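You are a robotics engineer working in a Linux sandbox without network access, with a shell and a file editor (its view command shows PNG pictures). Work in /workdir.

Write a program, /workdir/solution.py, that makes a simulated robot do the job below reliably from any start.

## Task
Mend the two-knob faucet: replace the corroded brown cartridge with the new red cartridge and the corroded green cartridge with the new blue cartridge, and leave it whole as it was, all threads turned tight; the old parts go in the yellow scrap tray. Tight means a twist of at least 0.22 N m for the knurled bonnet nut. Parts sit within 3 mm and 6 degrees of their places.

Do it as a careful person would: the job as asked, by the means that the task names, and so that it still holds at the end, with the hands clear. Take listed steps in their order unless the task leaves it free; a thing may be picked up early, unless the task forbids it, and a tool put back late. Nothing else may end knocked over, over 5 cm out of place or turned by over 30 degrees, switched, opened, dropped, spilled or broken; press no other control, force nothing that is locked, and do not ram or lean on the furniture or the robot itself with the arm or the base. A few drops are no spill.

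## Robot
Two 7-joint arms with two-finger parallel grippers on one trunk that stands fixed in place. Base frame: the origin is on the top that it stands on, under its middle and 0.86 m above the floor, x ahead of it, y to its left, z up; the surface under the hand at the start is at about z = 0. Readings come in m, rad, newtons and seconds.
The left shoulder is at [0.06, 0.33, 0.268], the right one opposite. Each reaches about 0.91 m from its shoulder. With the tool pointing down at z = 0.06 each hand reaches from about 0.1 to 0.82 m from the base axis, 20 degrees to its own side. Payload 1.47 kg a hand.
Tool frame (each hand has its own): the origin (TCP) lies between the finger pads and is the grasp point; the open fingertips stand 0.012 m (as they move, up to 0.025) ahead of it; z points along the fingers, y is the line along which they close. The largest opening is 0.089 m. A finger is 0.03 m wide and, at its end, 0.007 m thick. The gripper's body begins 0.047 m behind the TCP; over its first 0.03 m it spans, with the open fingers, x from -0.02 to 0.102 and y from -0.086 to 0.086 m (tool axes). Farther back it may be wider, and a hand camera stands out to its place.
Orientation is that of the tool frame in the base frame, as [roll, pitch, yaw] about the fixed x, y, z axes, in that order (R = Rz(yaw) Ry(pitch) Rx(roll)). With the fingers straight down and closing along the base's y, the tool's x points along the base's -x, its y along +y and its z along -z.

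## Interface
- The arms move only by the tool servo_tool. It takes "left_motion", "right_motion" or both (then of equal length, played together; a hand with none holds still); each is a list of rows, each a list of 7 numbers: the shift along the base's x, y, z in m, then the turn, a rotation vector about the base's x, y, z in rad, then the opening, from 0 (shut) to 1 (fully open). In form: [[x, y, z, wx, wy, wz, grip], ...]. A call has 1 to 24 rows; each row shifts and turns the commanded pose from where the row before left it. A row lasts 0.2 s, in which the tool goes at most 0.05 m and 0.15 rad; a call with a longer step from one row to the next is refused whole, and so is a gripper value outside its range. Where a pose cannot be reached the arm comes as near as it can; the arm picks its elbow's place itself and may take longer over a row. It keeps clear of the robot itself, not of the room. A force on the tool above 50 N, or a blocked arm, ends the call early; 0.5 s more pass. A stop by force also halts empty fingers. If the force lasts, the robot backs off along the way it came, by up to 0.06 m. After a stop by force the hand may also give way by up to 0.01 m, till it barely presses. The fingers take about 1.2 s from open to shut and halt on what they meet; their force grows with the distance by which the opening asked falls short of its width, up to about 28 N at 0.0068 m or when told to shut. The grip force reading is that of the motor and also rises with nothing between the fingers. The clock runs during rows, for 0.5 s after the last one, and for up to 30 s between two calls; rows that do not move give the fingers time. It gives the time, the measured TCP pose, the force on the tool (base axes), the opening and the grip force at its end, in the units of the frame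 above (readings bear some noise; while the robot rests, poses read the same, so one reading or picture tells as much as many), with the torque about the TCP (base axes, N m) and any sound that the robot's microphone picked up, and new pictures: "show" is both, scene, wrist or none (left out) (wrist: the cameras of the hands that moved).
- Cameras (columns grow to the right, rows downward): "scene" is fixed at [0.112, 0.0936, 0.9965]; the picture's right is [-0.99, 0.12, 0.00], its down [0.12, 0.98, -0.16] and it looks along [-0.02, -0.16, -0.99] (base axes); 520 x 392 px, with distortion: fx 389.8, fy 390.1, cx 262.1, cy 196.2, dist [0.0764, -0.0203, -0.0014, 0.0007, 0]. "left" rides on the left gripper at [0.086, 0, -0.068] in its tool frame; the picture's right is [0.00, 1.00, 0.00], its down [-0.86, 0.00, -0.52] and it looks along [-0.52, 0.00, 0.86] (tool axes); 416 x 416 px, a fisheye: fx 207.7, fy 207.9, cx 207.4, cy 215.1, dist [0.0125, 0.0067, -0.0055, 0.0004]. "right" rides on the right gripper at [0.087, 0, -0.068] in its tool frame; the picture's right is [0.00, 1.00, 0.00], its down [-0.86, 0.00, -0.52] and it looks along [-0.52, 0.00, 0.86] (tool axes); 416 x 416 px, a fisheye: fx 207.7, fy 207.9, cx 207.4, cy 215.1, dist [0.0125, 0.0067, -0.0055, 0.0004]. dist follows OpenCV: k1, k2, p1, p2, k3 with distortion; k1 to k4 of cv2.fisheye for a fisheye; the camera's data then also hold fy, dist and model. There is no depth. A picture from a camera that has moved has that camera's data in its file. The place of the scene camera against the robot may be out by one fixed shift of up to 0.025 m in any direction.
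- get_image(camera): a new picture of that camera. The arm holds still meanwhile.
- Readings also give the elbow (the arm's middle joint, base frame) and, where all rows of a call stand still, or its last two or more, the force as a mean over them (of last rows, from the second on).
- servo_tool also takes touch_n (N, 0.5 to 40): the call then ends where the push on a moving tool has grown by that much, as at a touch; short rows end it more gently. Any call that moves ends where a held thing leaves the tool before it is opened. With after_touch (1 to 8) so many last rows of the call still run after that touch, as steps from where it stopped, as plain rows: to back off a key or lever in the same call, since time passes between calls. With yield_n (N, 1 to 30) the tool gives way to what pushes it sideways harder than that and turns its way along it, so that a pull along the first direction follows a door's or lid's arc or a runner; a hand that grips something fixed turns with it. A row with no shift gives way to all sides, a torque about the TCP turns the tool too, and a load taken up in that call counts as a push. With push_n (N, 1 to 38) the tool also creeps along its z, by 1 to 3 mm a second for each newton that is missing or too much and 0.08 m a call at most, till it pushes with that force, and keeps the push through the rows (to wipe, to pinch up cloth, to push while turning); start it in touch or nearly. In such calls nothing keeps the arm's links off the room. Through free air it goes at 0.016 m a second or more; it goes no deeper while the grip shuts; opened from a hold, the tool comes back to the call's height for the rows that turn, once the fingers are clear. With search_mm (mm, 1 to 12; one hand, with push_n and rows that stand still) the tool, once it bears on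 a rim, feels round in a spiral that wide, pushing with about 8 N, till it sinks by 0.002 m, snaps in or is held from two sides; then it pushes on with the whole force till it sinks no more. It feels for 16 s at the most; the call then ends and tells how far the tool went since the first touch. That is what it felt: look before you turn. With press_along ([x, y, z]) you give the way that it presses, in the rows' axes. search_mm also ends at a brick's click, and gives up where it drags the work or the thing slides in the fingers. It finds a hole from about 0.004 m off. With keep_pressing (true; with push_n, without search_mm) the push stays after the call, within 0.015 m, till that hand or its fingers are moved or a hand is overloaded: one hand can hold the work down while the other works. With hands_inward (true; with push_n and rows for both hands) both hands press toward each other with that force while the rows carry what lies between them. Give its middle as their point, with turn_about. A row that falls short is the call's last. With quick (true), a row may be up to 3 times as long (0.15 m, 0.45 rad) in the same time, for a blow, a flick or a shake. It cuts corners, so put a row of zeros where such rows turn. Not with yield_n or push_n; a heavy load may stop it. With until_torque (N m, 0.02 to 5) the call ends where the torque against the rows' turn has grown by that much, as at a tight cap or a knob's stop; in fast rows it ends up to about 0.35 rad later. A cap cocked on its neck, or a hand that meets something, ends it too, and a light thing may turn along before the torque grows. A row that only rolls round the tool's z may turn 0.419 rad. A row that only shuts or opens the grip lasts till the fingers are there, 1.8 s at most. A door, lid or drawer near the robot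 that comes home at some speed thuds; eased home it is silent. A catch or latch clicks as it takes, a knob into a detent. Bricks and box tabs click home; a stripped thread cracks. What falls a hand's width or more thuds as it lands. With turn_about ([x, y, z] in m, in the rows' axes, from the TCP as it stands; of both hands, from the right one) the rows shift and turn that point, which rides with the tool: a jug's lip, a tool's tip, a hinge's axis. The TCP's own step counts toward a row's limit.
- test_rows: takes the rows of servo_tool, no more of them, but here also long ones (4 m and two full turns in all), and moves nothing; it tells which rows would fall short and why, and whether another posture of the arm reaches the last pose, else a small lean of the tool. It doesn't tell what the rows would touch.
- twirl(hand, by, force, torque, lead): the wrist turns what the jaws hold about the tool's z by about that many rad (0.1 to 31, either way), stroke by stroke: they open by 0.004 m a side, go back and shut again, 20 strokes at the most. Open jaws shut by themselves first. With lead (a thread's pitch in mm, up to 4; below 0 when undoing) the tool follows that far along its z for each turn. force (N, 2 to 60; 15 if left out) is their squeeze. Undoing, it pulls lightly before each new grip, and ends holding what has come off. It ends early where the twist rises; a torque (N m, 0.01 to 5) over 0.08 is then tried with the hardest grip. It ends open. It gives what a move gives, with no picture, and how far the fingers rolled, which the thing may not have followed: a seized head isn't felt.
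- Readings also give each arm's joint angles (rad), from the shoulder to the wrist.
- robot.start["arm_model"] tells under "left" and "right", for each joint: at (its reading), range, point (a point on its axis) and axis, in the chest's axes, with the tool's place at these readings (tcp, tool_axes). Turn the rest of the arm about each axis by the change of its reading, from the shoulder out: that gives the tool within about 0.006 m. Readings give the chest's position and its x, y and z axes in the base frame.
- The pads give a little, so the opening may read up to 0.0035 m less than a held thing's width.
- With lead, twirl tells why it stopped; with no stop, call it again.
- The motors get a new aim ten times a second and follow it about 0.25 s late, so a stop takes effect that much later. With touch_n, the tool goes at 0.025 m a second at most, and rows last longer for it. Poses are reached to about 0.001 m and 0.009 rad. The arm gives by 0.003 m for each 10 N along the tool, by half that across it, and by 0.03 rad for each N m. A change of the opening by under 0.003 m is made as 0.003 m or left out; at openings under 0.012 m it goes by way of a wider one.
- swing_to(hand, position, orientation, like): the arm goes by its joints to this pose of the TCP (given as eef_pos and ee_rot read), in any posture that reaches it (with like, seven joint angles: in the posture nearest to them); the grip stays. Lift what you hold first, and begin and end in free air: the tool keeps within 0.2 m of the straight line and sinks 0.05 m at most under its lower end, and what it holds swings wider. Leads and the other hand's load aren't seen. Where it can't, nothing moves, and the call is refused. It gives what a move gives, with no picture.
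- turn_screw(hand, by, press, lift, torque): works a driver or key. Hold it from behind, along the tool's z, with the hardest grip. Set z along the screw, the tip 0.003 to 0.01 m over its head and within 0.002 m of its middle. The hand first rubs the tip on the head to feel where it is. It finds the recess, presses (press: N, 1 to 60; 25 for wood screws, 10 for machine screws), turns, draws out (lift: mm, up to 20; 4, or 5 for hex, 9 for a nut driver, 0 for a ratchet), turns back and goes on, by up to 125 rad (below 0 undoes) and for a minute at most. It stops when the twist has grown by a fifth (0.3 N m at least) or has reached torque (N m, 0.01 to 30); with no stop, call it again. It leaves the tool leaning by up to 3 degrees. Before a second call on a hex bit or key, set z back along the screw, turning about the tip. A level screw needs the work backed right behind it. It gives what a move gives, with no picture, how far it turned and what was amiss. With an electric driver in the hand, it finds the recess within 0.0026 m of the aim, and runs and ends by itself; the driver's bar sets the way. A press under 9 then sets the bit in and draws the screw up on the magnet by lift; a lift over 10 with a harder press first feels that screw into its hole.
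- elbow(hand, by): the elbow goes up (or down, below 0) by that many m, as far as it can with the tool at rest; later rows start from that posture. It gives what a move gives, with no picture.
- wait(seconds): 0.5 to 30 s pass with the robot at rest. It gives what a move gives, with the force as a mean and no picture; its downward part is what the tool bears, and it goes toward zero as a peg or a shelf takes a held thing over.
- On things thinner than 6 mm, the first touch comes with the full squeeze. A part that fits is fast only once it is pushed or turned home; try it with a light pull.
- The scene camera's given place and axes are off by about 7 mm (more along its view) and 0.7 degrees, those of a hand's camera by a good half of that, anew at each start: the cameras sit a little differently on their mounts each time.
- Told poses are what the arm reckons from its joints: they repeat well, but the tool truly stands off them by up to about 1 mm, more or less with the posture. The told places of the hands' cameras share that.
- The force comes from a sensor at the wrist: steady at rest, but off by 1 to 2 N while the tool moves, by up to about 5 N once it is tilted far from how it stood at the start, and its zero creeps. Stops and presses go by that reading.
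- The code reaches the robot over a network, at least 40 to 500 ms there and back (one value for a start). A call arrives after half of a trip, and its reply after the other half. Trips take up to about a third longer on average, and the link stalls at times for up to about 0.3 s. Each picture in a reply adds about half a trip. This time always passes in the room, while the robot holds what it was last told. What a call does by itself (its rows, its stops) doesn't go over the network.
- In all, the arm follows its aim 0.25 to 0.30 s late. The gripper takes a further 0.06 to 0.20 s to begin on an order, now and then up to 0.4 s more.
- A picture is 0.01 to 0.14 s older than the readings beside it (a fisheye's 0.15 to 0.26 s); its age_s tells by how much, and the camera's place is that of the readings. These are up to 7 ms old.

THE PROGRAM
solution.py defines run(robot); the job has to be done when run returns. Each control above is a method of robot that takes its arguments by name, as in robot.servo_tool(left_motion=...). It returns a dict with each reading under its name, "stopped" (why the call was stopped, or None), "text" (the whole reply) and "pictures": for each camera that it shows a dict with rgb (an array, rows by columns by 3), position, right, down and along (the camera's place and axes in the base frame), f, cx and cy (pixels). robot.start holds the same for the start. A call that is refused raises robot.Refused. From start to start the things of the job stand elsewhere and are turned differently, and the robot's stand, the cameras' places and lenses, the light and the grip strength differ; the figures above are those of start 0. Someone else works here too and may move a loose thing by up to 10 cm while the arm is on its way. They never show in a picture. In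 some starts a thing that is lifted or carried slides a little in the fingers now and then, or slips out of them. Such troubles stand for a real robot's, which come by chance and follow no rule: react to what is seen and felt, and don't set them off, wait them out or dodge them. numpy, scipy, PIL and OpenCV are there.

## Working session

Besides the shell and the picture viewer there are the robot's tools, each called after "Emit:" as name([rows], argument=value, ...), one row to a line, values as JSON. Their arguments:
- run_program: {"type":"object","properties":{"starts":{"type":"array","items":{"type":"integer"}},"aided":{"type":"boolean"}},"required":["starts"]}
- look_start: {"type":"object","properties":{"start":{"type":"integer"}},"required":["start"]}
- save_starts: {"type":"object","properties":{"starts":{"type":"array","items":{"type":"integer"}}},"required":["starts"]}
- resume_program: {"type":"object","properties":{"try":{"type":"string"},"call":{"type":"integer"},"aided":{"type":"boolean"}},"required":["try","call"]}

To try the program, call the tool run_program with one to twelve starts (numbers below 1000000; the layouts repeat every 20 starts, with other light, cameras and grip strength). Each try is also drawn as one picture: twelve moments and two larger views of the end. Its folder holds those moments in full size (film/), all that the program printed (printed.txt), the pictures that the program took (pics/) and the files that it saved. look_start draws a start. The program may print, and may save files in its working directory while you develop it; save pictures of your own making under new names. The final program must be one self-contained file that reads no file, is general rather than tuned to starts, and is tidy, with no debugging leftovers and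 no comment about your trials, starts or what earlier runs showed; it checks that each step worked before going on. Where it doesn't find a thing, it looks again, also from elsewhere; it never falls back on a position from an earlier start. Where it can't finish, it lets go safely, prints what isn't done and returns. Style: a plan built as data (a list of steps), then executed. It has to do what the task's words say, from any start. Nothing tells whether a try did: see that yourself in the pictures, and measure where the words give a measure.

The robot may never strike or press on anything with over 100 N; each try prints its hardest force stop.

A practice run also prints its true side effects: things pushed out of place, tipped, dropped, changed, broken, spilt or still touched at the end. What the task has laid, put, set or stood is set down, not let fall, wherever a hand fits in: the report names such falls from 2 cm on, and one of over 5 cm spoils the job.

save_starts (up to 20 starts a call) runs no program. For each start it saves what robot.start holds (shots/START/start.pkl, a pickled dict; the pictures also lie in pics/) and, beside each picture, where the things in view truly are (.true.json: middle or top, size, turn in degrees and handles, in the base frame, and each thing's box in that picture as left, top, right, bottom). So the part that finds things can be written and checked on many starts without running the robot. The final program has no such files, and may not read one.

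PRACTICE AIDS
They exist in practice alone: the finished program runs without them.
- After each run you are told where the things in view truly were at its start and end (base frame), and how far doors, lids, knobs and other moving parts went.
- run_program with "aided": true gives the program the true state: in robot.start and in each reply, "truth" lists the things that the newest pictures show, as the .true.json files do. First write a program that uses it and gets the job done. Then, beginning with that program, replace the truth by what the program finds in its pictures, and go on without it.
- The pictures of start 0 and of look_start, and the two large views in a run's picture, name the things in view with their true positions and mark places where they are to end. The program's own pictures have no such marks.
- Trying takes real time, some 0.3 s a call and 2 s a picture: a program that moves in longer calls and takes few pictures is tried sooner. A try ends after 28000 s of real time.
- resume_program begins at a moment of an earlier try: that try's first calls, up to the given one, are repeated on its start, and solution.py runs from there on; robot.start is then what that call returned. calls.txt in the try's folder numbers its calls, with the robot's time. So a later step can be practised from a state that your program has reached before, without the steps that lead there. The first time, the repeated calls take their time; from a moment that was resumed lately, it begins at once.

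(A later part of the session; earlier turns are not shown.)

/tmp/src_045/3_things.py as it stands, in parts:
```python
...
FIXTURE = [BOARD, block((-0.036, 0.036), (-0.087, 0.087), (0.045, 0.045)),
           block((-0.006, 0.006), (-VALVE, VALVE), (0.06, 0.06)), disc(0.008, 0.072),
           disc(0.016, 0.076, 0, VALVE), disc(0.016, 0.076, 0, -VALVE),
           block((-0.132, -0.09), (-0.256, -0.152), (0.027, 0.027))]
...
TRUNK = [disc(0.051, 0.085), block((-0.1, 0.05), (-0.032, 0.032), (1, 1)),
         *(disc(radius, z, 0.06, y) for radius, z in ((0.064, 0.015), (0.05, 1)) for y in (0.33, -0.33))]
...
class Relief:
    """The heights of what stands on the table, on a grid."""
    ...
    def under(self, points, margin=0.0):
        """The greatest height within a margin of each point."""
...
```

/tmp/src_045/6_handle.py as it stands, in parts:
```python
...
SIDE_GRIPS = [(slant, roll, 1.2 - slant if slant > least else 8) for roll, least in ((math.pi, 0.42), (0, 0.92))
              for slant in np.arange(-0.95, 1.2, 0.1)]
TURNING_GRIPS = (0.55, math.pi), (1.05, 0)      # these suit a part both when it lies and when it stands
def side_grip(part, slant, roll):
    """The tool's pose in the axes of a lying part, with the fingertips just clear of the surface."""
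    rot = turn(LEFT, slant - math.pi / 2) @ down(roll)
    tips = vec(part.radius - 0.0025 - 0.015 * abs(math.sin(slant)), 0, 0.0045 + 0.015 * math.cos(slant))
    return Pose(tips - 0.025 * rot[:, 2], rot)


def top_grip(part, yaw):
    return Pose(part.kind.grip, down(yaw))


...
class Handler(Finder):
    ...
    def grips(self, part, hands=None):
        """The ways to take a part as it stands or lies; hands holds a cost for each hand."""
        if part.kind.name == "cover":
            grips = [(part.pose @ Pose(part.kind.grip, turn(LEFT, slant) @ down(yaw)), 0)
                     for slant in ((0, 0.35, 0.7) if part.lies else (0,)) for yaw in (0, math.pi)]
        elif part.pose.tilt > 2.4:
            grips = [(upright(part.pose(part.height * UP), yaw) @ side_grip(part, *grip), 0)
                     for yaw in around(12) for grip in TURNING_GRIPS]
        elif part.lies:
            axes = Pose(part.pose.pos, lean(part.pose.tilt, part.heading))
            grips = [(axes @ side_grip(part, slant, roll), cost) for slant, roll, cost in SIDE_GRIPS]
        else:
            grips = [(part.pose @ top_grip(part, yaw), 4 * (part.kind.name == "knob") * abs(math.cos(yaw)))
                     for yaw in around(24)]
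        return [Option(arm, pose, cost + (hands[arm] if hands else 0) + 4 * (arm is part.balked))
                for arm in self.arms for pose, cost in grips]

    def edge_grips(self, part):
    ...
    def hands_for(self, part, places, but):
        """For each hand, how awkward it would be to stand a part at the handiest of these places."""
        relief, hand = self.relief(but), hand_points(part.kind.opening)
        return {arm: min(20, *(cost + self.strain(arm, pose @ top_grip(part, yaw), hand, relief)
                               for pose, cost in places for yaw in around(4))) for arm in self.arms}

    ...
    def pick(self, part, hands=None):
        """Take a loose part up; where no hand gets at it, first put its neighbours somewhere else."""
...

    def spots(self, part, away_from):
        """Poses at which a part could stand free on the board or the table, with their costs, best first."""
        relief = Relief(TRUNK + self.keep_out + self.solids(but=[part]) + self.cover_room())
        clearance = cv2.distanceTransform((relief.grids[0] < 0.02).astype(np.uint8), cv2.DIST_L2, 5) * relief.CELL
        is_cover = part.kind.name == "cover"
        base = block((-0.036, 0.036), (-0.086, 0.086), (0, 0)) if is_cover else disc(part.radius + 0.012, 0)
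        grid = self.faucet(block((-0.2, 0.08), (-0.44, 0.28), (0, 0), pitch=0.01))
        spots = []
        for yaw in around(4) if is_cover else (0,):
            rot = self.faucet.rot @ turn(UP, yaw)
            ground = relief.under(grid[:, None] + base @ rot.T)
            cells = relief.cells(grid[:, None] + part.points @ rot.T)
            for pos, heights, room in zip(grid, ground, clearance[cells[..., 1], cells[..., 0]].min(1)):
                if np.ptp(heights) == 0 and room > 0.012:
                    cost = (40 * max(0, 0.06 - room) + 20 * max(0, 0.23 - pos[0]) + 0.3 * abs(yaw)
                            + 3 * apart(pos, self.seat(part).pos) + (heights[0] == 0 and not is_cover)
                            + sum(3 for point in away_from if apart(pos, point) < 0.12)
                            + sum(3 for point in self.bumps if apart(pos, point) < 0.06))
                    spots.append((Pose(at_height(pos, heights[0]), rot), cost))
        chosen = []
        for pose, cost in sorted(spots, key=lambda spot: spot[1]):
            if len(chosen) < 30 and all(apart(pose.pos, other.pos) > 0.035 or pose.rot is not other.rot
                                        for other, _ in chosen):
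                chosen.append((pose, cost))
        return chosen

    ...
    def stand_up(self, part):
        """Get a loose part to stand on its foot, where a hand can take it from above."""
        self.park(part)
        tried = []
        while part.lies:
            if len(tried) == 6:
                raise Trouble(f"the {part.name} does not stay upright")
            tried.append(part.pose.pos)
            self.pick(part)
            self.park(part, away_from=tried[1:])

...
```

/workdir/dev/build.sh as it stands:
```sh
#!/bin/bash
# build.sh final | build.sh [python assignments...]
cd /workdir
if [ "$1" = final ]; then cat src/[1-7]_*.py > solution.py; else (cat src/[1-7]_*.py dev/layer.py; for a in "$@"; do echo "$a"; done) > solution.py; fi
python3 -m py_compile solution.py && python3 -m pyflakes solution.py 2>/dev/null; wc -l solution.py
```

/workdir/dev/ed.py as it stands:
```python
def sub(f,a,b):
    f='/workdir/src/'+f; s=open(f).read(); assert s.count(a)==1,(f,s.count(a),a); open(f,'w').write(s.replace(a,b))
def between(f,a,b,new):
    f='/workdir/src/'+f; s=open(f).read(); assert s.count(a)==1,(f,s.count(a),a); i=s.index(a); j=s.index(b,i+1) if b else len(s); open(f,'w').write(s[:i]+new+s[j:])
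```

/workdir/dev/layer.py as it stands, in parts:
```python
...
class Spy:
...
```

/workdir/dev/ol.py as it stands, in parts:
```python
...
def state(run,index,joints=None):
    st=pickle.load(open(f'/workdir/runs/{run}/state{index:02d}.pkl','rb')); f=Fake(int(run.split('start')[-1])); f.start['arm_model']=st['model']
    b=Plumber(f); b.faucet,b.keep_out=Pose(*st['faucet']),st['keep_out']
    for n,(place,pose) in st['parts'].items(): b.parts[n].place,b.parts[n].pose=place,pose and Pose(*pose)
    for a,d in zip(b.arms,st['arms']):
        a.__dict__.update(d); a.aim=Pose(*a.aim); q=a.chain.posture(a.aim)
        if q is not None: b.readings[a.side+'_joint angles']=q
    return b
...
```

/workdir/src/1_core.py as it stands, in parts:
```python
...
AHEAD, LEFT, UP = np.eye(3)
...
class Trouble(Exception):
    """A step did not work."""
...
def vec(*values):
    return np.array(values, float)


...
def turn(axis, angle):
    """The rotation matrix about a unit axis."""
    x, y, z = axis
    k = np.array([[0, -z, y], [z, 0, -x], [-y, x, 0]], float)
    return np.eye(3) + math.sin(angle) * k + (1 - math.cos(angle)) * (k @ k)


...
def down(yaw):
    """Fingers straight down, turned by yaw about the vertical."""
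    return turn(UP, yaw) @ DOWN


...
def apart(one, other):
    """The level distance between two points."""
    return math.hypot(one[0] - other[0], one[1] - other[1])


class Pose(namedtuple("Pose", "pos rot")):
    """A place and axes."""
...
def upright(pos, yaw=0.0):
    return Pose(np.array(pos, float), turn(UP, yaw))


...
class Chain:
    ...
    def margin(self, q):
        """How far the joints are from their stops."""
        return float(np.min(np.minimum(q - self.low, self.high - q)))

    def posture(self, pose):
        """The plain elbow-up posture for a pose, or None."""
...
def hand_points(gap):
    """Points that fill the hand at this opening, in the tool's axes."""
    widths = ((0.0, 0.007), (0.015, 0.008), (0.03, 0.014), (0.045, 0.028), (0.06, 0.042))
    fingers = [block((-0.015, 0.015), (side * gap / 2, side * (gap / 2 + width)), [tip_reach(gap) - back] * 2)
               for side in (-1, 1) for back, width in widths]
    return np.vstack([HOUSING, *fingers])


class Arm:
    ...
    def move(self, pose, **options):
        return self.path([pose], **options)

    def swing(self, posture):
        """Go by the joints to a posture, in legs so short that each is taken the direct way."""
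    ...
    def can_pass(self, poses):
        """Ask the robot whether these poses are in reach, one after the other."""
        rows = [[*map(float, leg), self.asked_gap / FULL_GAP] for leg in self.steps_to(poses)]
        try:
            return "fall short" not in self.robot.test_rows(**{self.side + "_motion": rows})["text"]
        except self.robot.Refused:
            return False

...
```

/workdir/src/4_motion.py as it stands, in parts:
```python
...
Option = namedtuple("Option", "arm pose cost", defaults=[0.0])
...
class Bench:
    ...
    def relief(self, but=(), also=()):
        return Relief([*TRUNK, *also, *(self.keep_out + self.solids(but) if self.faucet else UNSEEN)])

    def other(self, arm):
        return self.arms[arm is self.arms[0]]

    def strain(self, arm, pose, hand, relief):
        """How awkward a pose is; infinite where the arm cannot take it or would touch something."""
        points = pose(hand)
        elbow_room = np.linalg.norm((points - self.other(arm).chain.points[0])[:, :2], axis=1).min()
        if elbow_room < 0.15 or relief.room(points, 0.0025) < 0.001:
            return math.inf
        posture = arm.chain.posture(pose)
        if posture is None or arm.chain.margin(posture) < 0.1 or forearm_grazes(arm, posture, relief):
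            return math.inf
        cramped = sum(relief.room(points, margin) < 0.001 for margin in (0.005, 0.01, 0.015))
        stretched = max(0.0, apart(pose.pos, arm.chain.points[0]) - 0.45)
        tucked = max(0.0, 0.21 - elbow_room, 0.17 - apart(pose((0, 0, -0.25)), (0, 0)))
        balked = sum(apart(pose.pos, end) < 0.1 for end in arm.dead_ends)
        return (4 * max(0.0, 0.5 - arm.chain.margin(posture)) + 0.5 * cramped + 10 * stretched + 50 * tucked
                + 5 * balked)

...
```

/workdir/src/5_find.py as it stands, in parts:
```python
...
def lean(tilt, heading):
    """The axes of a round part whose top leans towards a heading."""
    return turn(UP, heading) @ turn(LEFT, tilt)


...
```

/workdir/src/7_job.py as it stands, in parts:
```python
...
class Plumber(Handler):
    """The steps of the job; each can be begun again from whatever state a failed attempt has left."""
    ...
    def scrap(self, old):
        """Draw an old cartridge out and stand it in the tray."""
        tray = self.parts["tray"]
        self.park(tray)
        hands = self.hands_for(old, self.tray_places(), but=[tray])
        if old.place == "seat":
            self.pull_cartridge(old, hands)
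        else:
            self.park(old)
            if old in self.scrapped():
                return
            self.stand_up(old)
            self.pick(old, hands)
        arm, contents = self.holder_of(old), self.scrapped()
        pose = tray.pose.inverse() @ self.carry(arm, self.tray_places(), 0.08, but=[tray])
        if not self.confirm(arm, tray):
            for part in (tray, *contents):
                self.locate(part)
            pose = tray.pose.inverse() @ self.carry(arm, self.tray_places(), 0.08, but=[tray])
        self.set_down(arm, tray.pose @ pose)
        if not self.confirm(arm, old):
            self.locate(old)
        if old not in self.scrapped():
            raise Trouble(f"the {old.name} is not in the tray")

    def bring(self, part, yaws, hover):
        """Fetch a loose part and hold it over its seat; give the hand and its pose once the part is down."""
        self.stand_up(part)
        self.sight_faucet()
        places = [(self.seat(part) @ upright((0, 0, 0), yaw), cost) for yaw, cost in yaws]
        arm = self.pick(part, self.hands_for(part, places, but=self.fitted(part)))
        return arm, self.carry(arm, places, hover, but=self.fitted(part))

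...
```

View /workdir/runs/045_start84/film.png

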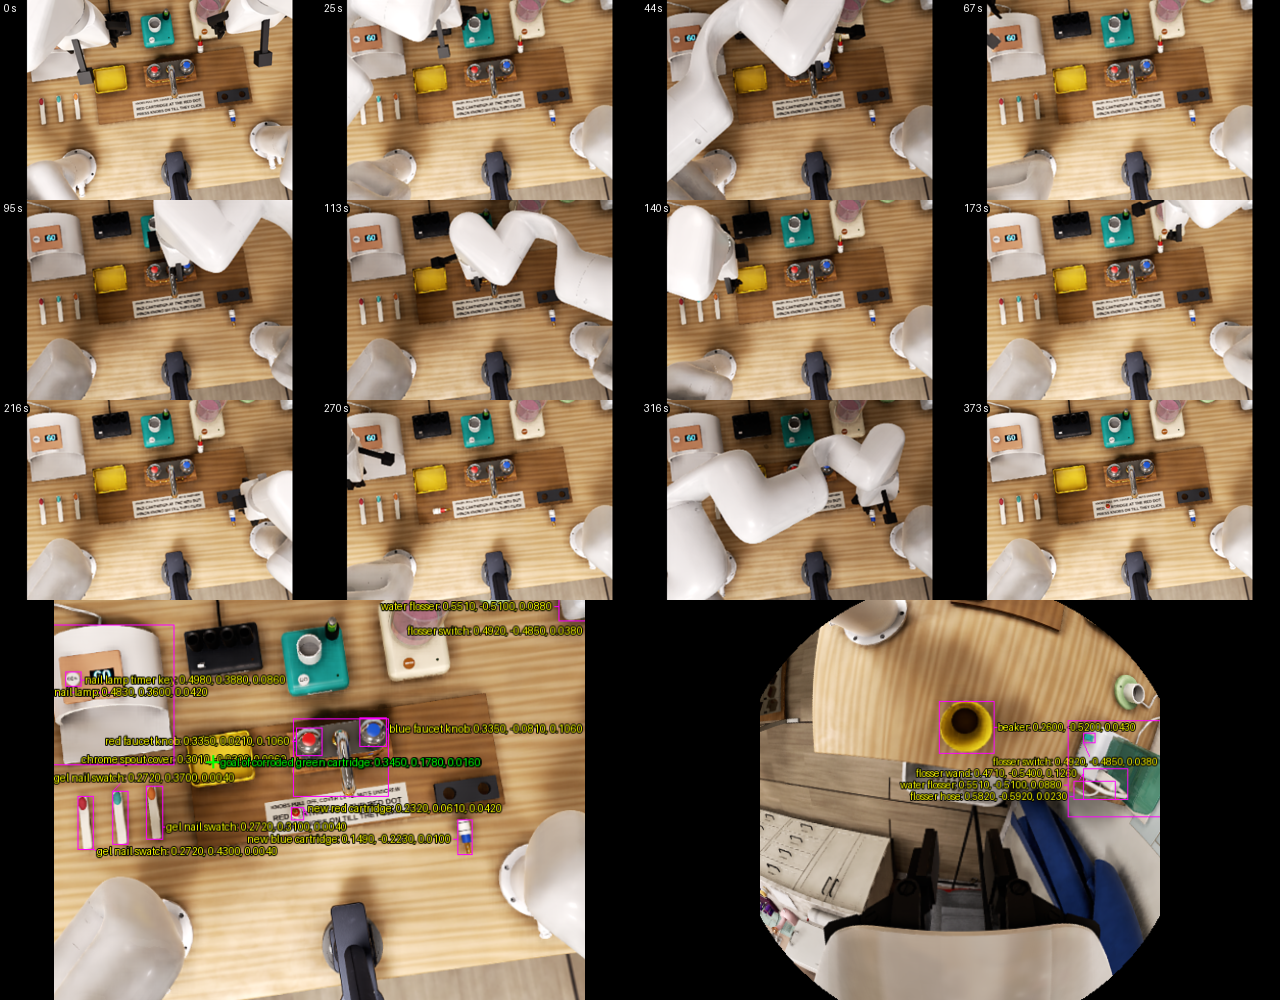

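```bash
cd /workdir; for r in 045_start80 045_start96 045_start85 045_start82; do echo $r; W=250 dev/L $r "stand_up', 'red" | sed '/take_off/q' | grep -E "swing_to|GLIDE|noway|confirm \(|TROUBLE|REFUSED|=====" | head -22; done; cat > /tmp/a.py <<'E'
exec(open('/workdir/dev/ol.py').read())
b=state('045_start81',8); c=b.arms[0].chain
print(c.points,c.axes,c.at)
for z in (0.03,0.055,0.1,0.17):
    out=[]
    for tilt in (-0.4,0,0.2,0.4,0.6,0.9):
        ok=[r for r in np.arange(0.05,0.35,0.005) if (lambda q: q is not None and c.margin(q)>=0.1)(c.posture(Pose(vec(0.06+r*0.707,-0.33+r*0.707,z),turn(UP,math.pi/4)@turn(LEFT,tilt)@down(math.pi))))]
        out.append((tilt,round(ok[0],3) if ok else None))
    print(z,out)
E
python3 /tmp/a.py
```

```text
045_start80
===== ('stand_up', 'red cartridge') calls 177 t 190.9 real 09:06:55
       #179 r t199 swing_to 1 [0.2803 -0.1895 0.2198] j0.6 -0.7 0.0 2.7 0.0 1.2 -0.2 OFF 0.01 F [0.0, 0.0, 0.0] Tz 0.01 g 0.0308 
       #180 r t203 swing_to 1 [0.1259 -0.2363 0.1689] j0.5 -0.7 -0.1 2.9 0.2 1.6 -2.8 OFF 0.04 F [0.0, 0.3, 0.0] Tz 0.02 g 0.0308 
      < confirm (True, 'q 0.76', '[0.098 -0.237 0.01] tilt 90 ERR [1.7 0.6 0.3] tt 90 ty -89.0')
       TROUBLE the red cartridge slipped out of the fingers
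     TROUBLE the red cartridge slipped out of the fingers
   TROUBLE the red cartridge slipped out of the fingers
       #192 r t220 swing_to 1 [0.2799 -0.2378 0.22 ] j0.4 -0.9 -0.0 2.7 -0.0 1.3 -1.8 OFF 0.02 F [-0.2, -0.3, -0.1] Tz 0.01 g 0.0 
       #193 r t222 swing_to 1 [0.1898 -0.2384 0.23 ] j0.6 -1.3 0.0 2.9 0.0 1.5 -0.9 OFF 0.01 F [0.1, -0.1, 0.1] Tz 0.0 g 0.0 
       #198 r t227 swing_to 1 [0.1905 -0.2382 0.2297] j0.7 -1.3 -0.0 2.9 -0.0 1.5 -2.5 OFF 0.04 F [0.0, -0.1, 0.0] Tz 0.01 g 0.0884 
       #203 r t235 swing_to 1 [0.1898 -0.2375 0.2299] j0.6 -1.3 0.0 2.9 0.0 1.5 2.1 OFF 0.06 F [-0.1, -0.4, 0.0] Tz 0.02 g 0.0884 
       #209 r t246 swing_to 1 [0.1284 -0.2337 0.1691] j0.5 -0.7 -0.1 2.8 0.2 1.6 -2.8 OFF 0.03 F [-0.3, -0.2, 0.3] Tz -0.01 g 0.0313 
      < confirm (True, 'q 0.78', '[0.1 -0.235 0.01] tilt 90 ERR [1.8 0.9 0.3] tt 90 ty -87.0')
    < confirm (True, 'q 0.78', '[0.32 -0.235 0.022] tilt 90 ERR [-0.1 1.6 0.3] tt 90 ty 0.0')
       #230 r t277 swing_to 1 [0.2799 -0.2216 0.2202] j0.4 -0.8 0.0 2.7 0.0 1.2 1.8 OFF 0.01 F [-0.1, -0.3, 0.5] Tz 0.0 g 0.0308 
       #231 r t279 swing_to 1 [0.3199 -0.2373 0.1688] j-0.0 -0.6 -0.1 2.8 0.7 1.1 1.1 OFF 0.01 F [-0.3, 0.0, 0.5] Tz -0.01 g 0.0308 
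      < confirm (True, 'q 0.63', '[0.319 -0.233 0.022] tilt 90 ERR [-1. 3.6 0.3] tt 90 ty 0.0')
    < confirm (True, 'q 0.49', '[0.212 -0.087 0.042] tilt 0 ERR [0.1 1.3 0.] tt 0 ty 131.0')
===== ('stand_up', 'blue cartridge') calls 251 t 306.9 real 09:09:10
===== ('take_off', 'blue knob') calls 251 t 306.9 real 09:09:10
045_start96
===== ('stand_up', 'red cartridge') calls 179 t 252.6 real 09:07:08
       #180 r t258 swing_to 1 [0.3692 -0.3276 0.2333] j-0.0 -0.6 0.0 2.5 0.0 1.2 -0.1 OFF 0.01 F [-0.2, 0.3, -0.2] Tz -0.01 g 0.0889 
       #181 r t262 swing_to 1 [0.2598 -0.5701 0.2999] j-0.8 -0.6 -0.0 2.4 -0.0 1.4 -2.6 OFF 0.06 F [-0.1, 0.3, -0.2] Tz 0.0 g 0.0889 
       #185 l t267 swing_to 1 [0.2797 0.4278 0.2728] j-0.4 -0.8 0.0 2.6 0.0 1.4 -1.6 OFF 0.00 F [-0.5, -0.2, -0.5] Tz 0.0 g 0.0307 
       #186 l t270 swing_to 1 [0.3624 0.2945 0.2578] j0.3 -0.5 0.0 2.4 -0.3 1.4 -0.3 OFF 0.01 F [-0.7, -0.1, 0.0] Tz -0.04 g 0.0307 
       #187 l t272 swing_to 1 [0.3387 0.0602 0.2264] j1.0 -0.1 0.1 2.2 -0.6 1.4 1.0 OFF 0.06 F [-1.0, 0.1, 0.0] Tz -0.08 g 0.0307 
       REFUSED swing_to it found no way there; nothing moved
       #188 l t275 swing_to 1 [0.0959 -0.1419 0.1963] j1.8 0.3 0.1 2.0 -0.9 1.4 2.3 OFF 0.04 F [-0.5, 0.1, 0.0] Tz -0.01 g 0.0307 
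      < confirm (True, 'q 0.73', '[0.1 -0.141 0.01] tilt 90 ERR [2. -0.3 0.3] tt 90 ty -91.0')
     #206 l t302 swing_to 1 [0.2799 -0.1209 0.2203] j1.1 0.1 -0.0 1.9 0.0 1.1 1.0 OFF 0.01 F [-0.2, 0.0, -0.4] Tz 0.0 g 0.0195 
     #207 l t305 swing_to 1 [0.317 -0.0995 0.2032] j1.1 0.6 0.1 1.2 -0.3 1.8 -0.4 OFF 0.04 F [-0.8, -0.1, 0.2] Tz -0.08 g 0.0195 
    < confirm (True, 'q 0.59', '[0.316 -0.083 0.042] tilt 0 ERR [0.3 -3.4 0.] tt 0 ty -99.0')
===== ('stand_up', 'blue cartridge') calls 214 t 317.8 real 09:08:19
===== ('take_off', 'blue knob') calls 214 t 317.8 real 09:08:19
045_start85
===== ('stand_up', 'red cartridge') calls 177 t 258.5 real 09:07:11
       #179 r t264 swing_to 1 [0.2803 -0.2039 0.2197] j0.5 -0.8 -0.0 2.7 -0.0 1.2 2.4 OFF 0.02 F [0.0, 0.0, -0.3] Tz 0.0 g 0.0312 
       #180 r t265 swing_to 1 [0.2386 -0.2669 0.1684] j0.8 -0.6 0.1 2.8 -0.4 1.4 2.4 OFF 0.05 F [-0.1, 0.0, -0.4] Tz 0.02 g 0.0312 
      < confirm (True, 'q 0.75', '[0.243 -0.296 0.01] tilt 90 ERR [0.3 0.3 0.3] tt 90 ty 8.0')
    < confirm (True, 'q 0.79', '[0.317 -0.228 0.022] tilt 90 ERR [0.5 0.1 0.3] tt 90 ty -1.0')
       #200 r t298 swing_to 1 [0.2798 -0.2146 0.2197] j0.5 -0.8 0.0 2.7 0.0 1.2 1.8 OFF 0.02 F [-0.3, -0.3, 0.0] Tz 0.0 g 0.0309 
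       #201 r t300 swing_to 1 [0.3176 -0.2296 0.169] j0.0 -0.6 -0.1 2.9 0.7 1.1 1.1 OFF 0.01 F [0.1, 0.0, 0.2] Tz 0.01 g 0.0309 
      < confirm (True, 'q 0.66', '[0.316 -0.226 0.022] tilt 90 ERR [-0.7 2.2 0.3] tt 90 ty -1.0')
     #214 r t322 swing_to 1 [0.3347 -0.1159 0.1969] j0.5 -0.3 -0.0 2.5 0.3 1.1 1.6 OFF 0.03 F [0.2, -0.2, -0.3] Tz 0.01 g 0.0201 
     #215 r t324 swing_to 1 [0.2796 0.0663 0.2196] j1.0 -0.0 0.1 2.1 0.0 1.1 2.0 OFF 0.08 F [0.5, 0.0, -0.4] Tz 0.01 g 0.0201 
     #216 r t326 swing_to 1 [0.23 0.0816 0.1761] j1.3 0.1 0.1 2.1 -0.5 1.2 2.2 OFF 0.00 F [0.0, 0.0, -0.5] Tz 0.0 g 0.0201 
     REFUSED swing_to it found no way there; nothing moved
     REFUSED swing_to it found no way there; nothing moved
     REFUSED swing_to it found no way there; nothing moved
     noway right [0.1708 0.1396 0.0687] wrist [-0.0278 0.1429 0.2206] x [0.6 -0. 0.8]
    < confirm (True, 'q 0.48', '[0.288 -0.322 0.03] tilt 0 ERR [0.2 -1. 0.] tt 0 ty -11.0')
===== ('stand_up', 'blue cartridge') calls 228 t 353.1 real 09:09:01
===== ('take_off', 'blue knob') calls 228 t 353.1 real 09:09:01
045_start82
===== ('stand_up', 'red cartridge') calls 419 t 566.2 real 09:12:53
===== ('stand_up', 'blue cartridge') calls 419 t 566.2 real 09:12:53
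===== ('take_off', 'blue knob') calls 419 t 566.2 real 09:12:53
[[ 0.06   -0.3299  0.268 ]
 [ 0.06   -0.3299  0.268 ]
 [ 0.0033 -0.4139  0.5429]
 [ 0.0431 -0.3843  0.5602]
 [ 0.3165 -0.1639  0.5614]
 [ 0.3165 -0.1639  0.5614]
 [ 0.3744 -0.1148  0.4643]] [[ 0.      0.      1.    ]
 [-0.8292  0.5589  0.    ]
 [-0.1933 -0.2869  0.9383]
 [-0.6242  0.7737  0.1079]
 [ 0.7449  0.6311 -0.2162]
 [-0.6464  0.763   0.0003]
 [-0.0006 -0.0001 -1.    ]] [ 0.9777 -0.3533 -0.3173  2.127  -0.1105  1.3533 -2.4393]
0.03 [(-0.4, 0.325), (0, 0.24), (0.2, 0.19), (0.4, 0.14), (0.6, 0.09), (0.9, 0.05)]
0.055 [(-0.4, 0.33), (0, 0.24), (0.2, 0.185), (0.4, 0.135), (0.6, 0.085), (0.9, 0.05)]
0.1 [(-0.4, 0.33), (0, 0.22), (0.2, 0.165), (0.4, 0.115), (0.6, 0.07), (0.9, 0.05)]
0.17 [(-0.4, 0.3), (0, 0.145), (0.2, 0.065), (0.4, 0.05), (0.6, 0.05), (0.9, 0.05)]
```

```bash
cd /workdir; cat > /tmp/e.py <<'E'
exec(open('/workdir/dev/ed.py').read())
between('6_handle.py','''        if part.kind.name == "cover":
            grips = [(part.pose @ Pose(part.kind.grip''','''        return [Option(arm, pose, cost + (hands''','''        if part.kind.name == "cover":
            grips = [(part.pose @ Pose(part.kind.grip, turn(LEFT, slant) @ down(yaw)), 8 * bool(slant and not part.lies))
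                     for slant in ((0, 0.35, 0.7, -0.35) if part.place == "bench" else (0,)) for yaw in (0, math.pi)]
        elif part.pose.tilt > 2.4:
            grips = [(upright(part.pose(part.height * UP), yaw) @ side_grip(part, *grip), 0)
                     for yaw in around(12) for grip in TURNING_GRIPS]
        elif part.lies:
            axes = Pose(part.pose.pos, lean(part.pose.tilt, part.heading))
            grips = [(axes @ side_grip(part, slant, roll), cost) for slant, roll, cost in SIDE_GRIPS]
        else:
            grips = [(part.pose @ top_grip(part, yaw), 4 * (part.kind.name == "knob") * abs(math.cos(yaw)))
                     for yaw in around(24)]
            grips += [(part.pose @ upright((0, 0, 0), yaw) @ side_grip(part, 1.05, roll), 8)
                      for yaw in around(12) for roll in (0, math.pi) if part.place == "bench"]
''')
sub('6_handle.py','''        """The ways to take a part as it stands or lies; hands holds a cost for each hand."""''','''        """The ways to take a part as it stands or lies; hands holds a cost for each hand.

        Close to its own base an arm can only reach with a slanted hand, which is a last resort for a standing part.
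        """''')
sub('6_handle.py','''                            + sum(3 for point in away_from''','''                            + sum(40 * max(0, 0.26 - apart(pos, arm.chain.points[0])) for arm in self.arms)
                            + sum(3 for point in away_from''')
sub('6_handle.py','''        while part.lies:
            if len(tried) == 6:
                raise Trouble(f"the {part.name} does not stay upright")''','''        while part.lies or min(self.hands_for(part, [(part.pose, 0)], but=[part]).values()) > 4:
            if len(tried) == 6:
                raise Trouble(f"the {part.name} does not get to stand within reach")''')
sub('6_handle.py','''    def spots(self, part, away_from):''','''    def fetch(self, part, hands):
        """Take a standing part up from above."""
        arm = self.pick(part, hands)
        if arm.load_pose.tilt < math.pi - 0.15:
            raise Trouble(f"the {part.name} is not held from above")
        return arm

    def spots(self, part, away_from):''')
sub('7_job.py','self.pick(old, hands)','self.fetch(old, hands)')
sub('7_job.py','arm = self.pick(part, self.hands_for','arm = self.fetch(part, self.hands_for')
E
python3 /tmp/e.py; cat > /tmp/a.py <<'E'
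exec(open('/workdir/dev/ol.py').read())
b=state('045_start81',8)
p=b.parts['red cartridge']
for n in ('cover','blue cartridge','red nut','red knob','blue knob'): b.parts[n].place=None
hand=hand_points(0.031)
xs=np.arange(0.04,0.44,0.02)
print('      '+' '.join('%4.2f'%x for x in xs))
for y in np.arange(-0.42,0.05,0.02):
    row=[]
    for x in xs:
        lev=float(Relief(list(map(b.faucet,FIXTURE))+TRUNK).under(vec(x,y,0),0.01))
        if lev>0.013: row.append('   #'); continue
        p.pose=upright((x,y,lev)); rel=b.relief([p])
        G=b.grips(p); G=G[0:24:3]+G[24:48]+G[48:72:3]+G[72:]
        c,o=min(((o.cost+b.strain(o.arm,o.pose,hand,rel),o) for o in G),key=lambda t:t[0])
        row.append('   -' if c==math.inf else '%s%3.1f'%(o.arm.side[0] if o.cost<8 else o.arm.side[0].upper(),min(c,9.9)))
    print('%5.2f '%y+' '.join(row),flush=True)
E
time python3 /tmp/a.py
```

```text
      0.04 0.06 0.08 0.10 0.12 0.14 0.16 0.18 0.20 0.22 0.24 0.26 0.28 0.30 0.32 0.34 0.36 0.38 0.40 0.42
-0.42 R9.6 R9.6 R9.6 R9.5 R9.5    -    -    -    -    -    -    -    -    -    -    -    -    -    -    -
-0.40    #    #    #    -    -    -    -    -    -    -    -    -    -    -    -    -    -    -    -    -
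-0.38    #    #    #    #    -    -    -    -    -    -    -    -    -    -    -    -    -    -    -    -
-0.36    #    #    #    #    #    -    -    -    -    -    - R9.9 R9.9 R9.9 R9.8 R9.5 R9.3 R9.0    -    -
-0.34    #    #    #    #    #    -    -    - R9.5 R9.2 R9.0 R8.7 R8.5 R8.2 R8.0 R8.4 R8.2 R8.5 R8.9    -
-0.32    #    #    #    #    #    - R9.5 R9.3 R9.0 R8.7 R8.5 R8.2 l5.8 r1.5 r1.3 r1.0 r0.7 r0.5 r0.7    -
-0.30    #    #    #    #    #    - R9.4 R9.2 R8.9 R8.6 R8.3 R8.1 l4.4 r1.5 r1.3 r1.0 r0.7 r0.5 r0.7 R9.9
-0.28    #    #    #    #    - R9.9 R9.3 R9.0 R8.8 R8.6 R8.3 R8.0 l4.2 r1.5 r1.2 r1.0 r0.7 r0.4 r0.7 R9.9
-0.26    #    #    #    - R9.9 R9.6 R9.1 R8.9 R8.7 R8.4 R8.2 R8.0 l4.0 r1.4 r1.2 r0.9 r0.6 r0.4 r0.6 R9.9
-0.24    -    - R9.6 R9.5 R9.9 R9.4 R9.0 R8.8 R9.1 R9.0 R8.7 l4.5 r1.6 r1.3 r1.1 r0.8 r0.6 r0.3 r0.5 R9.9
-0.22 R9.6 R9.8 R9.3 R9.2 R9.9 R9.4 R8.8 R9.6    -    - l4.3 l3.6 r1.5 r1.2 r1.0 r0.7 r0.5 r0.2 r0.5 R9.9
-0.20 R9.9 R9.5 R9.1 R9.0 R9.5 R9.2 R9.0    -    -    # l3.4 r1.5 r1.3 r1.1 r0.8 r0.6 r0.4 r0.1 r0.5 R9.9
-0.18 R9.4 R9.3 R9.2 R8.7 R9.1 R9.1 R8.9    -    #    #    # r1.4 r1.2 r0.9 r0.7 r0.5 r0.2 r0.0 r0.5 R9.9
-0.16 R9.2 R9.1 R9.2 R8.5 R8.4 R8.3 R8.7 l3.5    #    #    # l1.0 l0.9 r0.8 r0.6 r0.4 r0.1 r0.0 r0.5 R9.9
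-0.14 R8.9 R8.8 R9.1 R8.2 R8.1 R8.0 l3.3 l2.6    #    #    # l0.6 l0.7 r0.6 r0.4 r0.2 r0.0 r0.0 r0.3 R9.5
-0.12 l2.9 l2.9 l2.9 l2.8 l2.8 l2.7 l2.3 r1.5    #    #    # l0.4 l0.5 r0.5 r0.3 r0.0 r0.0 r0.0 r0.1 R9.5
-0.10 l4.1 l3.7 l2.6 l2.3 l1.8 r1.5 l1.4 l0.8    #    #    # l0.2 l0.3 r0.3 r0.1 r0.0 r0.0 r0.0 r0.0 R9.5
-0.08 R9.9 R8.8 l3.8 l2.6 l1.4 l0.7 l0.5 l0.0    #    #    # l0.1 l0.2 r0.1 r0.0 r0.0 r0.0 r0.0 r0.0 R9.5
-0.06 R9.9 L9.0 R8.0 l3.7 l2.3 l0.9 l0.0 l0.0 l0.0 l0.0 l0.0 l0.0 l0.0 r0.0 r0.0 r0.0 r0.0 r0.0 r0.0 R9.5
-0.04    # L9.7 L8.0 R8.0 l2.7 l1.2 l0.3 l0.0 l0.0 l0.0 l0.0 l0.0 r0.0 r1.5 r1.5 r1.5 r1.5 r1.0 r0.5    -
-0.02    #    # R8.0 R8.0 l2.9 l1.4 l0.4 l0.0 l0.0 l0.0 r0.0 r0.0 r1.5    #    #    #    #    # r0.6    -
 0.00    #    # R8.0 R8.0 l3.3 l1.7 l0.6 l0.1 r0.0 r0.0 r0.0 r0.0 r1.5    #    #    #    #    # r0.7    -
 0.02    #    # R8.0 R8.0 r2.9 r1.4 r0.4 r0.0 r0.0 r0.0 r0.0 r0.0 r1.5    #    #    #    #    # l0.6    -
 0.04    # R9.7 R8.0 R8.0 r2.7 r1.2 r0.3 r0.0 r0.0 r0.0 r0.0 r0.0 r1.5    #    #    #    #    # l0.5    -
real	0m35.681s
user	0m35.520s
sys	0m0.316s
```

```bash
cd /workdir; cat > /tmp/e.py <<'E'
exec(open('/workdir/dev/ed.py').read())
sub('4_motion.py','if elbow_room < 0.15 or','if elbow_room < 0.11 or')
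sub('4_motion.py','''        balked = sum(apart(pose.pos, end) < 0.1 for end in arm.dead_ends)
''','''        doubts = 2 * (elbow_room < 0.15) + sum(apart(pose.pos, end) < 0.1 for end in arm.dead_ends)
''')
sub('4_motion.py','+ 5 * balked)','+ 5 * doubts)')
E
python3 /tmp/e.py; dev/build.sh "RESUME='/workdir/runs/045_start81/state08.pkl'" SHIFT=2 UNTIL=11
```

```text
1971 solution.py
```

Emit:
resume_program(try="045_start81", call=565, aided=true)

```text
start 81: the program ran to its end; ended at 744 s after 109 calls; force stops 0; side effects: none; picture: runs/047_start81/film.png
truly, at the start (base frame, m): new red cartridge middle [0.185, -0.2, 0.03], turned -44.0 degrees; new blue cartridge middle [0.147, -0.135, 0.01], turned 90.0 degrees; chrome spout cover middle [0.301, 0.07, 0.096], turned -90.0 degrees; red faucet knob middle [0.335, 0.121, 0.106], turned -90.0 degrees; blue faucet knob middle [0.335, 0.019, 0.106], turned -90.0 degrees; scrap top [0.345, 0.278, 0.016], turned -90.0 degrees; yellow scrap tray middle [0.345, 0.278, 0.023], turned -90.0 degrees; shaker start key middle [0.46, 0.115, 0.035], slid to -0.0 (shut 0.0, open 0.003); charger switch middle [0.515, 0.29, 0.027], turned to -0.0 degrees (shut 0.0, open 50.0); shaker cradle middle [0.505, 0.098, 0.049], turned to -0.0 degrees (shut 0.0, open 8.0); brush washer key middle [0.46, -0.07, 0.038], slid to -0.0 (shut 0.0, open 0.003); faucet body middle [0.335, 0.07, 0.045], turned -90.0 degrees; battery charger middle [0.543, 0.25, 0.024], turned -90.0 degrees; rechargeable battery middle [0.536, 0.054, 0.058], turned 0.0 degrees; polish shaker middle [0.498, 0.09, 0.03], turned -90.0 degrees; brush washer middle [0.513, -0.09, 0.073], turned -90.0 degrees
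truly, at the end (base frame, m): new red cartridge middle [0.185, -0.2, 0.03], turned -44.0 degrees; new blue cartridge middle [0.234, -0.01, 0.042], turned -57.0 degrees; chrome spout cover middle [0.112, -0.081, 0.052], turned -90.0 degrees; knurled bonnet nut middle [0.311, -0.169, 0.021], turned -9.0 degrees; knurled bonnet nut middle [0.336, 0.019, 0.075], turned -90.0 degrees; red faucet knob middle [0.231, 0.15, 0.028], turned -60.0 degrees; blue faucet knob middle [0.337, -0.1, 0.028], turned -90.0 degrees; corroded brown cartridge middle [0.355, 0.253, 0.046], turned -85.0 degrees; corroded green cartridge middle [0.337, 0.019, 0.082], turned -90.0 degrees; scrap top [0.346, 0.278, 0.016], turned -90.0 degrees; filling jug middle [0.307, 0.729, 0.063], turned 100.0 degrees; gel nail swatch middle [0.272, 0.53, 0.004], turned 0.0 degrees; beaker middle [0.26, -0.42, 0.043], turned 0.0 degrees; gel nail swatch middle [0.272, 0.47, 0.004], turned 0.0 degrees; flosser wand middle [0.471, -0.44, 0.126], turned -90.0 degrees; gel nail swatch middle [0.272, 0.41, 0.004], turned 0.0 degrees
truly, parts that move: shaker start key slides from 0 (shut) to 3 (open) mm: -0 at the start, -0 to -0 on the way, -0 at the end; charger switch turns from 0 (shut) to 50 (open) degrees: -0 at the start, -0 to -0 on the way, -0 at the end; shaker cradle turns from 0 (shut) to 8 (open) degrees: -0 at the start, -0 to -0 on the way, -0 at the end; brush washer key slides from 0 (shut) to 3 (open) mm: -0 at the start, -0 to -0 on the way, -0 at the end
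insert red cartridge: the left hand did not get through
insert red cartridge: the left hand did not get through
insert red cartridge: the left hand did not get through
insert red cartridge: the left hand did not get through
insert red cartridge: the left hand did not get through
insert red cartridge: the left hand did not get through
insert red cartridge: the left hand did not get through
Not done: insert red cartridge
```

```bash
cd /workdir; W=330 dev/L 047_start81 | grep -vE "^ *(view [0-9]* $|> (park|stand_up|lower))" | head -70;  dev/build.sh "RESUME='/workdir/runs/045_start87/state12.pkl'" SHIFT=2 UNTIL=15
```

```text
===== ('insert', 'red cartridge') calls 565 t 701.3 real 21:47:00
> insert red cartridge
  > bring red cartridge 
      > pick red cartridge
        > take_up red cartridge 
           #566 l t705 swing_to 1 [0.3592 0.0238 0.1904] j0.7 -0.1 0.0 2.3 0.0 1.0 -0.4 OFF 0.06 F [1.0, -0.7, 0.6] Tz -0.02 g 0.0308 
           REFUSED swing_to it found no way there; nothing moved
           REFUSED swing_to it found no way there; nothing moved
           #568 l t706 1 [0.3601 0.0231 0.2343] j7 -0.37 F [1.8, -1.0, 0.2] Tz -0.02 g 0.0308 
           REFUSED swing_to it found no way there; nothing moved
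           GLIDE left [0.3601 0.0231 0.2343] -> [0.1858 -0.2001 0.1005]
             test: left hand FS: row 5, 6, 7 (row 5: the arm would meet the other arm; short by 0.015 m and 0.017 rad; another posture of the arm reaches the last pose)
             test: left hand FS: row 6, 7, 8 (row 6: the arm would meet the other arm; short by 0.014 m and 0.0 rad; another posture of the arm reaches the last pose)
             test: left hand FS: row 7, 8, 9 (row 7: the arm would meet the other arm; short by 0.015 m and 0.0 rad; another posture of the arm reaches the last pose)
             test: left hand FS: row 7, 8, 9 (row 7: the arm would meet the other arm; short by 0.014 m and 0.0 rad; another posture of the arm reaches the last pose)
           noway left [0.1858 -0.2001 0.1005] wrist [0.1858 -0.2001 0.3505] x [0.7 -0.7 0.]
           REFUSED swing_to it found no way there; nothing moved
           REFUSED swing_to it found no way there; nothing moved
           REFUSED swing_to it found no way there; nothing moved
           GLIDE left [0.3601 0.0231 0.2343] -> [0.1858 -0.2001 0.1005]
             test: left hand FS: row 5, 6, 7 (row 5: the arm would meet the other arm; short by 0.01 m and 0.017 rad; another posture of the arm reaches the last pose)
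             test: left hand FS: row 6, 7, 8 (row 6: the arm would meet the other arm; short by 0.011 m and 0.0 rad; another posture of the arm reaches the last pose)
             test: left hand FS: row 8, 9, 10 (row 8: the arm would meet the other arm; short by 0.009 m and 0.0 rad; another posture of the arm reaches the last pose)
             test: left hand FS: row 8, 9, 10 (row 8: the arm would meet the other arm; short by 0.011 m and 0.0 rad; another posture of the arm reaches the last pose)
           noway left [0.1858 -0.2001 0.1005] wrist [0.1858 -0.2001 0.3505] x [0.9 -0.5 0.]
           REFUSED swing_to it found no way there; nothing moved
           REFUSED swing_to it found no way there; nothing moved
           REFUSED swing_to it found no way there; nothing moved
           GLIDE left [0.3601 0.0231 0.2343] -> [0.1858 -0.2001 0.1005]
             test: left hand FS: row 5, 6, 7 (row 5: the arm would meet the other arm; short by 0.015 m and 0.0 rad; another posture of the arm reaches the last pose)
             test: left hand FS: row 6, 7, 8 (row 6: the arm would meet the other arm; short by 0.015 m and 0.0 rad; another posture of the arm reaches the last pose)
             test: left hand FS: row 6, 7, 8 (row 6: the arm would meet the other arm; short by 0.015 m and 0.0 rad; another posture of the arm reaches the last pose)
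             test: left hand FS: row 6, 7, 8 (row 6: the arm would meet the other arm; short by 0.015 m and 0.0 rad; another posture of the arm reaches the last pose)
           noway left [0.1858 -0.2001 0.1005] wrist [0.1858 -0.2001 0.3505] x [0.5 -0.9 0.]
           REFUSED swing_to it found no way there; nothing moved
           REFUSED swing_to it found no way there; nothing moved
           REFUSED swing_to it found no way there; nothing moved
           GLIDE left [0.3601 0.0231 0.2343] -> [0.1858 -0.2001 0.1005]
             test: left hand FS: row 11 (row 11: the arm would meet the other arm; short by 0.015 m and 0.035 rad; another posture of the arm reaches the last pose)
             test: left hand FS: row 12, 13 (row 12: the arm would meet the other arm; short by 0.012 m and 0.0 rad; another posture of the arm reaches the last pose)
             test: left hand FS: row 15, 16 (row 15: the arm would meet the other arm; short by 0.009 m and 0.0 rad; another posture of the arm reaches the last pose)
             test: left hand FS: row 10, 11, 12, 13, 14, 15, 16, 17 (row 10: the arm would meet the other arm; short by 0.0 m and 0.14 rad; another posture of the arm reaches the last pose)
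           noway left [0.1858 -0.2001 0.1005] wrist [0.1858 -0.2001 0.3505] x [-0.9 0.5 0.]
           REFUSED swing_to it found no way there; nothing moved
           REFUSED swing_to it found no way there; nothing moved
           REFUSED swing_to it found no way there; nothing moved
           GLIDE left [0.3601 0.0231 0.2343] -> [0.1858 -0.2001 0.1005]
           #586 l t714 22 [0.191 -0.194 0.1542] j1.0 0.3 0.3 1.9 -0.1 1.0 -2.4 F [1.2, -0.5, 0.3] Tz -0.02 g 0.0308 ['left hand out of reach, approached as far as the arm can: row 22 (row 22: the arm would meet the other arm; short by 0.009 m and 0.087 rad)']
           TROUBLE the left hand did not get through
         TROUBLE the left hand did not get through
       TROUBLE the left hand did not get through
     TROUBLE the left hand did not get through
   TROUBLE the left hand did not get through
> back_off 
   #587 l t714 2 [0.1911 -0.1942 0.1555] j7 -2.42 F [1.1, -0.8, 0.3] Tz -0.01 g 0.0308 ['left hand out of reach, approached as far as the arm can: row 1 (row 1: the arm would meet the other arm; short by 0.011 m and 0.0 rad)']
> insert red cartridge
  > bring red cartridge 
      > pick red cartridge
        > take_up red cartridge 
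             test: left hand FS: row 1 (row 1: the arm would meet the other arm; short by 0.009 m and 0.0 rad; noposture; it does with the tool turned by [-0.209, 0.1
           REFUSED swing_to it found no way there; nothing moved
             test: left hand FS: row 1 (row 1: the arm would meet the other arm; short by 0.039 m and 0.0 rad; noposture; it does with the tool turned by [-0.401, 0.3
           REFUSED swing_to it found no way there; nothing moved
             test: left hand FS: row 1 (row 1: the arm would meet the other arm; short by 0.079 m and 0.0 rad; noposture; it does with the tool turned by [-0.401, 0.3
           REFUSED swing_to it found no way there; nothing moved
           GLIDE left [0.1911 -0.1942 0.1555] -> [0.1858 -0.2001 0.1005]
             test: left hand FS: row 2, 3, 4 (row 2: the arm would meet the other arm; short by 0.008 m and 0.175 rad; another posture of the arm reaches the last pose)
             test: left hand FS: row 4, 5 (row 4: the arm would meet the other arm; short by 0.012 m and 0.0 rad; another posture of the arm reaches the last pose)
             test: left hand FS: row 4, 5 (row 4: the arm would meet the other arm; short by 0.011 m and 0.0 rad; another posture of the arm reaches the last pose)
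             test: left hand FS: row 4, 5 (row 4: the arm would meet the other arm; short by 0.012 m and 0.0 rad; another posture of the arm reaches the last pose)
1971 solution.py
```

Emit:
resume_program(try="045_start87", call=873, aided=true)

```text
start 87: the program ran to its end; ended at 1331 s after 71 calls; force stops 0; side effects: none; picture: runs/048_start87/film.png
truly, at the start (base frame, m): new red cartridge middle [0.1, -0.076, 0.01], turned 86.0 degrees; new blue cartridge middle [0.372, -0.193, 0.026], turned 107.0 degrees; chrome spout cover middle [0.251, -0.08, 0.096], turned -90.0 degrees; red faucet knob middle [0.285, -0.029, 0.106], turned -90.0 degrees; blue faucet knob middle [0.285, -0.131, 0.106], turned -90.0 degrees; scrap top [0.295, 0.128, 0.016], turned -90.0 degrees; brush washer plug middle [0.676, 0.06, 0.192], turned -90.0 degrees; shaker cradle middle [0.455, -0.052, 0.049], turned to -0.0 degrees (shut 0.0, open 8.0); shaker start key middle [0.41, -0.035, 0.035], slid to -0.0 (shut 0.0, open 0.003); battery charger plug middle [0.676, 0.12, 0.192], turned -90.0 degrees; charger switch middle [0.465, 0.14, 0.027], turned to -0.0 degrees (shut 0.0, open 50.0); rechargeable battery middle [0.486, -0.096, 0.058], turned 0.0 degrees; yellow scrap tray middle [0.295, 0.128, 0.023], turned -90.0 degrees; faucet body middle [0.285, -0.08, 0.045], turned -90.0 degrees; battery charger middle [0.493, 0.1, 0.024], turned -90.0 degrees; brush washer key middle [0.41, -0.22, 0.038], slid to -0.0 (shut 0.0, open 0.003)
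truly, at the end (base frame, m): new red cartridge middle [0.287, -0.028, 0.082], turned -163.0 degrees; new blue cartridge middle [0.286, -0.13, 0.082], turned -4.0 degrees; chrome spout cover middle [0.071, -0.132, 0.052], turned -90.0 degrees; knurled bonnet nut middle [0.287, -0.028, 0.075], turned 24.0 degrees; knurled bonnet nut middle [0.223, 0.01, 0.021], turned -8.0 degrees; red faucet knob middle [0.204, 0.08, 0.028], turned -150.0 degrees; blue faucet knob middle [0.289, -0.249, 0.028], turned -90.0 degrees; corroded brown cartridge middle [0.309, 0.105, 0.046], turned -88.0 degrees; corroded green cartridge middle [0.284, 0.154, 0.046], turned -90.0 degrees; scrap top [0.296, 0.128, 0.016], turned -90.0 degrees; faucet body middle [0.286, -0.079, 0.045], turned -91.0 degrees; faucet repair board middle [0.246, -0.08, 0.02], turned -90.0 degrees; brush washer key middle [0.41, -0.22, 0.038], slid to -0.0 (shut 0.0, open 0.003); shaker start key middle [0.41, -0.035, 0.035], slid to -0.0 (shut 0.0, open 0.003); shaker cradle middle [0.455, -0.052, 0.049], turned to -0.0 degrees (shut 0.0, open 8.0); rechargeable battery middle [0.486, -0.096, 0.058], turned 0.0 degrees
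truly, parts that move: shaker cradle turns from 0 (shut) to 8 (open) degrees: -0 at the start, -0 to -0 on the way, -0 at the end; shaker start key slides from 0 (shut) to 3 (open) mm: -0 at the start, -0 to -0 on the way, -0 at the end; charger switch turns from 0 (shut) to 50 (open) degrees: -0 at the start, -0 to -0 on the way, -0 at the end; brush washer key slides from 0 (shut) to 3 (open) mm: -0 at the start, -0 to -0 on the way, -0 at the end; flosser switch turns from 0 (shut) to 50 (open) degrees: -0 at the start, -0 to -0 on the way, -0 at the end; nail lamp timer key slides from 0 (shut) to 3 (open) mm: -0 at the start, -0 to -0 on the way, -0 at the end; wax warmer lid turns from 0 (shut) to 105 (open) degrees: -0 at the start, -0 to -0 on the way, -0 at the end; wax warmer dial turns from 0 (shut) to 200 (open) degrees: 0 at the start, 0 to 0 on the way, 0 at the end
The faucet is mended.
```

```bash
cd /workdir; W=330 dev/L 048_start87 | grep -E "SLIDE|HELD|FAUCET|press|TROUBLE|TOUCH|search"
```

```text
   view 4 HELD blue cartridge [0.287 -0.131 0.121] tilt 0 ERR [-0.3 0.3 0.4] tt 0 ty -4.0
   FAUCET [0.2869 -0.0797 0. ] yaw -0.002 ERR [-0.1 -0.7] ty -90.0
     #902 r t1286 1 {'touch_n': 2.5} [0.2871 -0.13 0.1279] j7 -2.29 F [1.9, 1.2, -2.5] Tz -0.02 g 0.0148 TOUCH 
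   #920 r SLIDE -0.0233 28 [0.2871 -0.13 0.1279] -> [0.2856 -0.1301 0.1039] g 0.0148 128:2/1 128:9/2 127:10/1 124:9/1 124:15/3 124:18/2 122:18/1 119:17/2 116:18/0 114:18/1 112:18/2 109:18/2 107:23/3 107:25/2 107:25/2 105:25/0 104:26/3 104:-2/3
  > press blue cartridge
     #931 r t1317 1 {'touch_n': 3} [0.2861 -0.1304 0.137] j7 -2.40 F [0.3, -0.1, 1.5] Tz -0.03 g 0.0 TOUCH 
     #943 r SLIDE -0.02 35 [0.2861 -0.1304 0.137] -> [0.2856 -0.1303 0.1368] g 0.0 137:7/3 137:11/4 137:15/2 137:21/4 137:22/2 137:28/5 137:28/2 137:30/1 136:33/3 136:34/1 136:39/3 137:3/1
  < press (0.001, False)
```

```bash
cd /workdir; cat > /tmp/x.py <<'E'
def run(robot):
    b = Plumber(Spy(robot)); B[0] = b
    for arm in b.arms: arm.move(Pose(vec(0.28, arm.sign * 0.3, 0.35), arm.rot))
    for rester in b.arms:
        worker = b.other(rester); s = rester.sign
        rester.swing(rester.chain.posture(Pose(vec(0.26, s * 0.57, 0.3), down(s * 1.4))))
        worker.swing(worker.chain.posture(Pose(vec(0.3, s * 0.02, 0.25), down(-s * 1.57))))
        for pos in ((0.26, 0.57, 0.3), (0.12, 0.64, 0.3), (0.0, 0.64, 0.3), (0.26, 0.63, 0.25), (0.16, 0.72, 0.25), (0.06, 0.62, 0.2), (0.2, 0.66, 0.42), (0.26, 0.57, 0.3)):
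            q = rester.chain.posture(Pose(vec(pos[0], s * pos[1], pos[2]), down(s * 2.2)))
            try: rester.swing(q)
            except robot.Refused as e: print('refused', pos); continue
            out = []
            for z in (0.06, 0.17, 0.24):
                row = []
                for ang in (0.2, 0.6, 1.0, 1.4):
                    lo, hi = 0.08, 0.32
                    for _ in range(5):
                        r = (lo + hi) / 2
                        ok = worker.can_pass([Pose(vec(0.06 + r * math.cos(ang), s * (0.33 - r * math.sin(ang)), z), down(-s * 2.0))])
                        lo, hi = (lo, r) if ok else (r, hi)
                    row.append('%.2f' % hi)
                out.append(' '.join(row))
            print(rester.side, pos, np.round(rester.joints, 1), ' | '.join(out))
        worker.swing(worker.chain.posture(Pose(vec(0.28, -s * 0.3, 0.35), down(-s * 1.0))))
E
dev/build.sh "$(cat /tmp/x.py)"
```

```text
1992 solution.py
```

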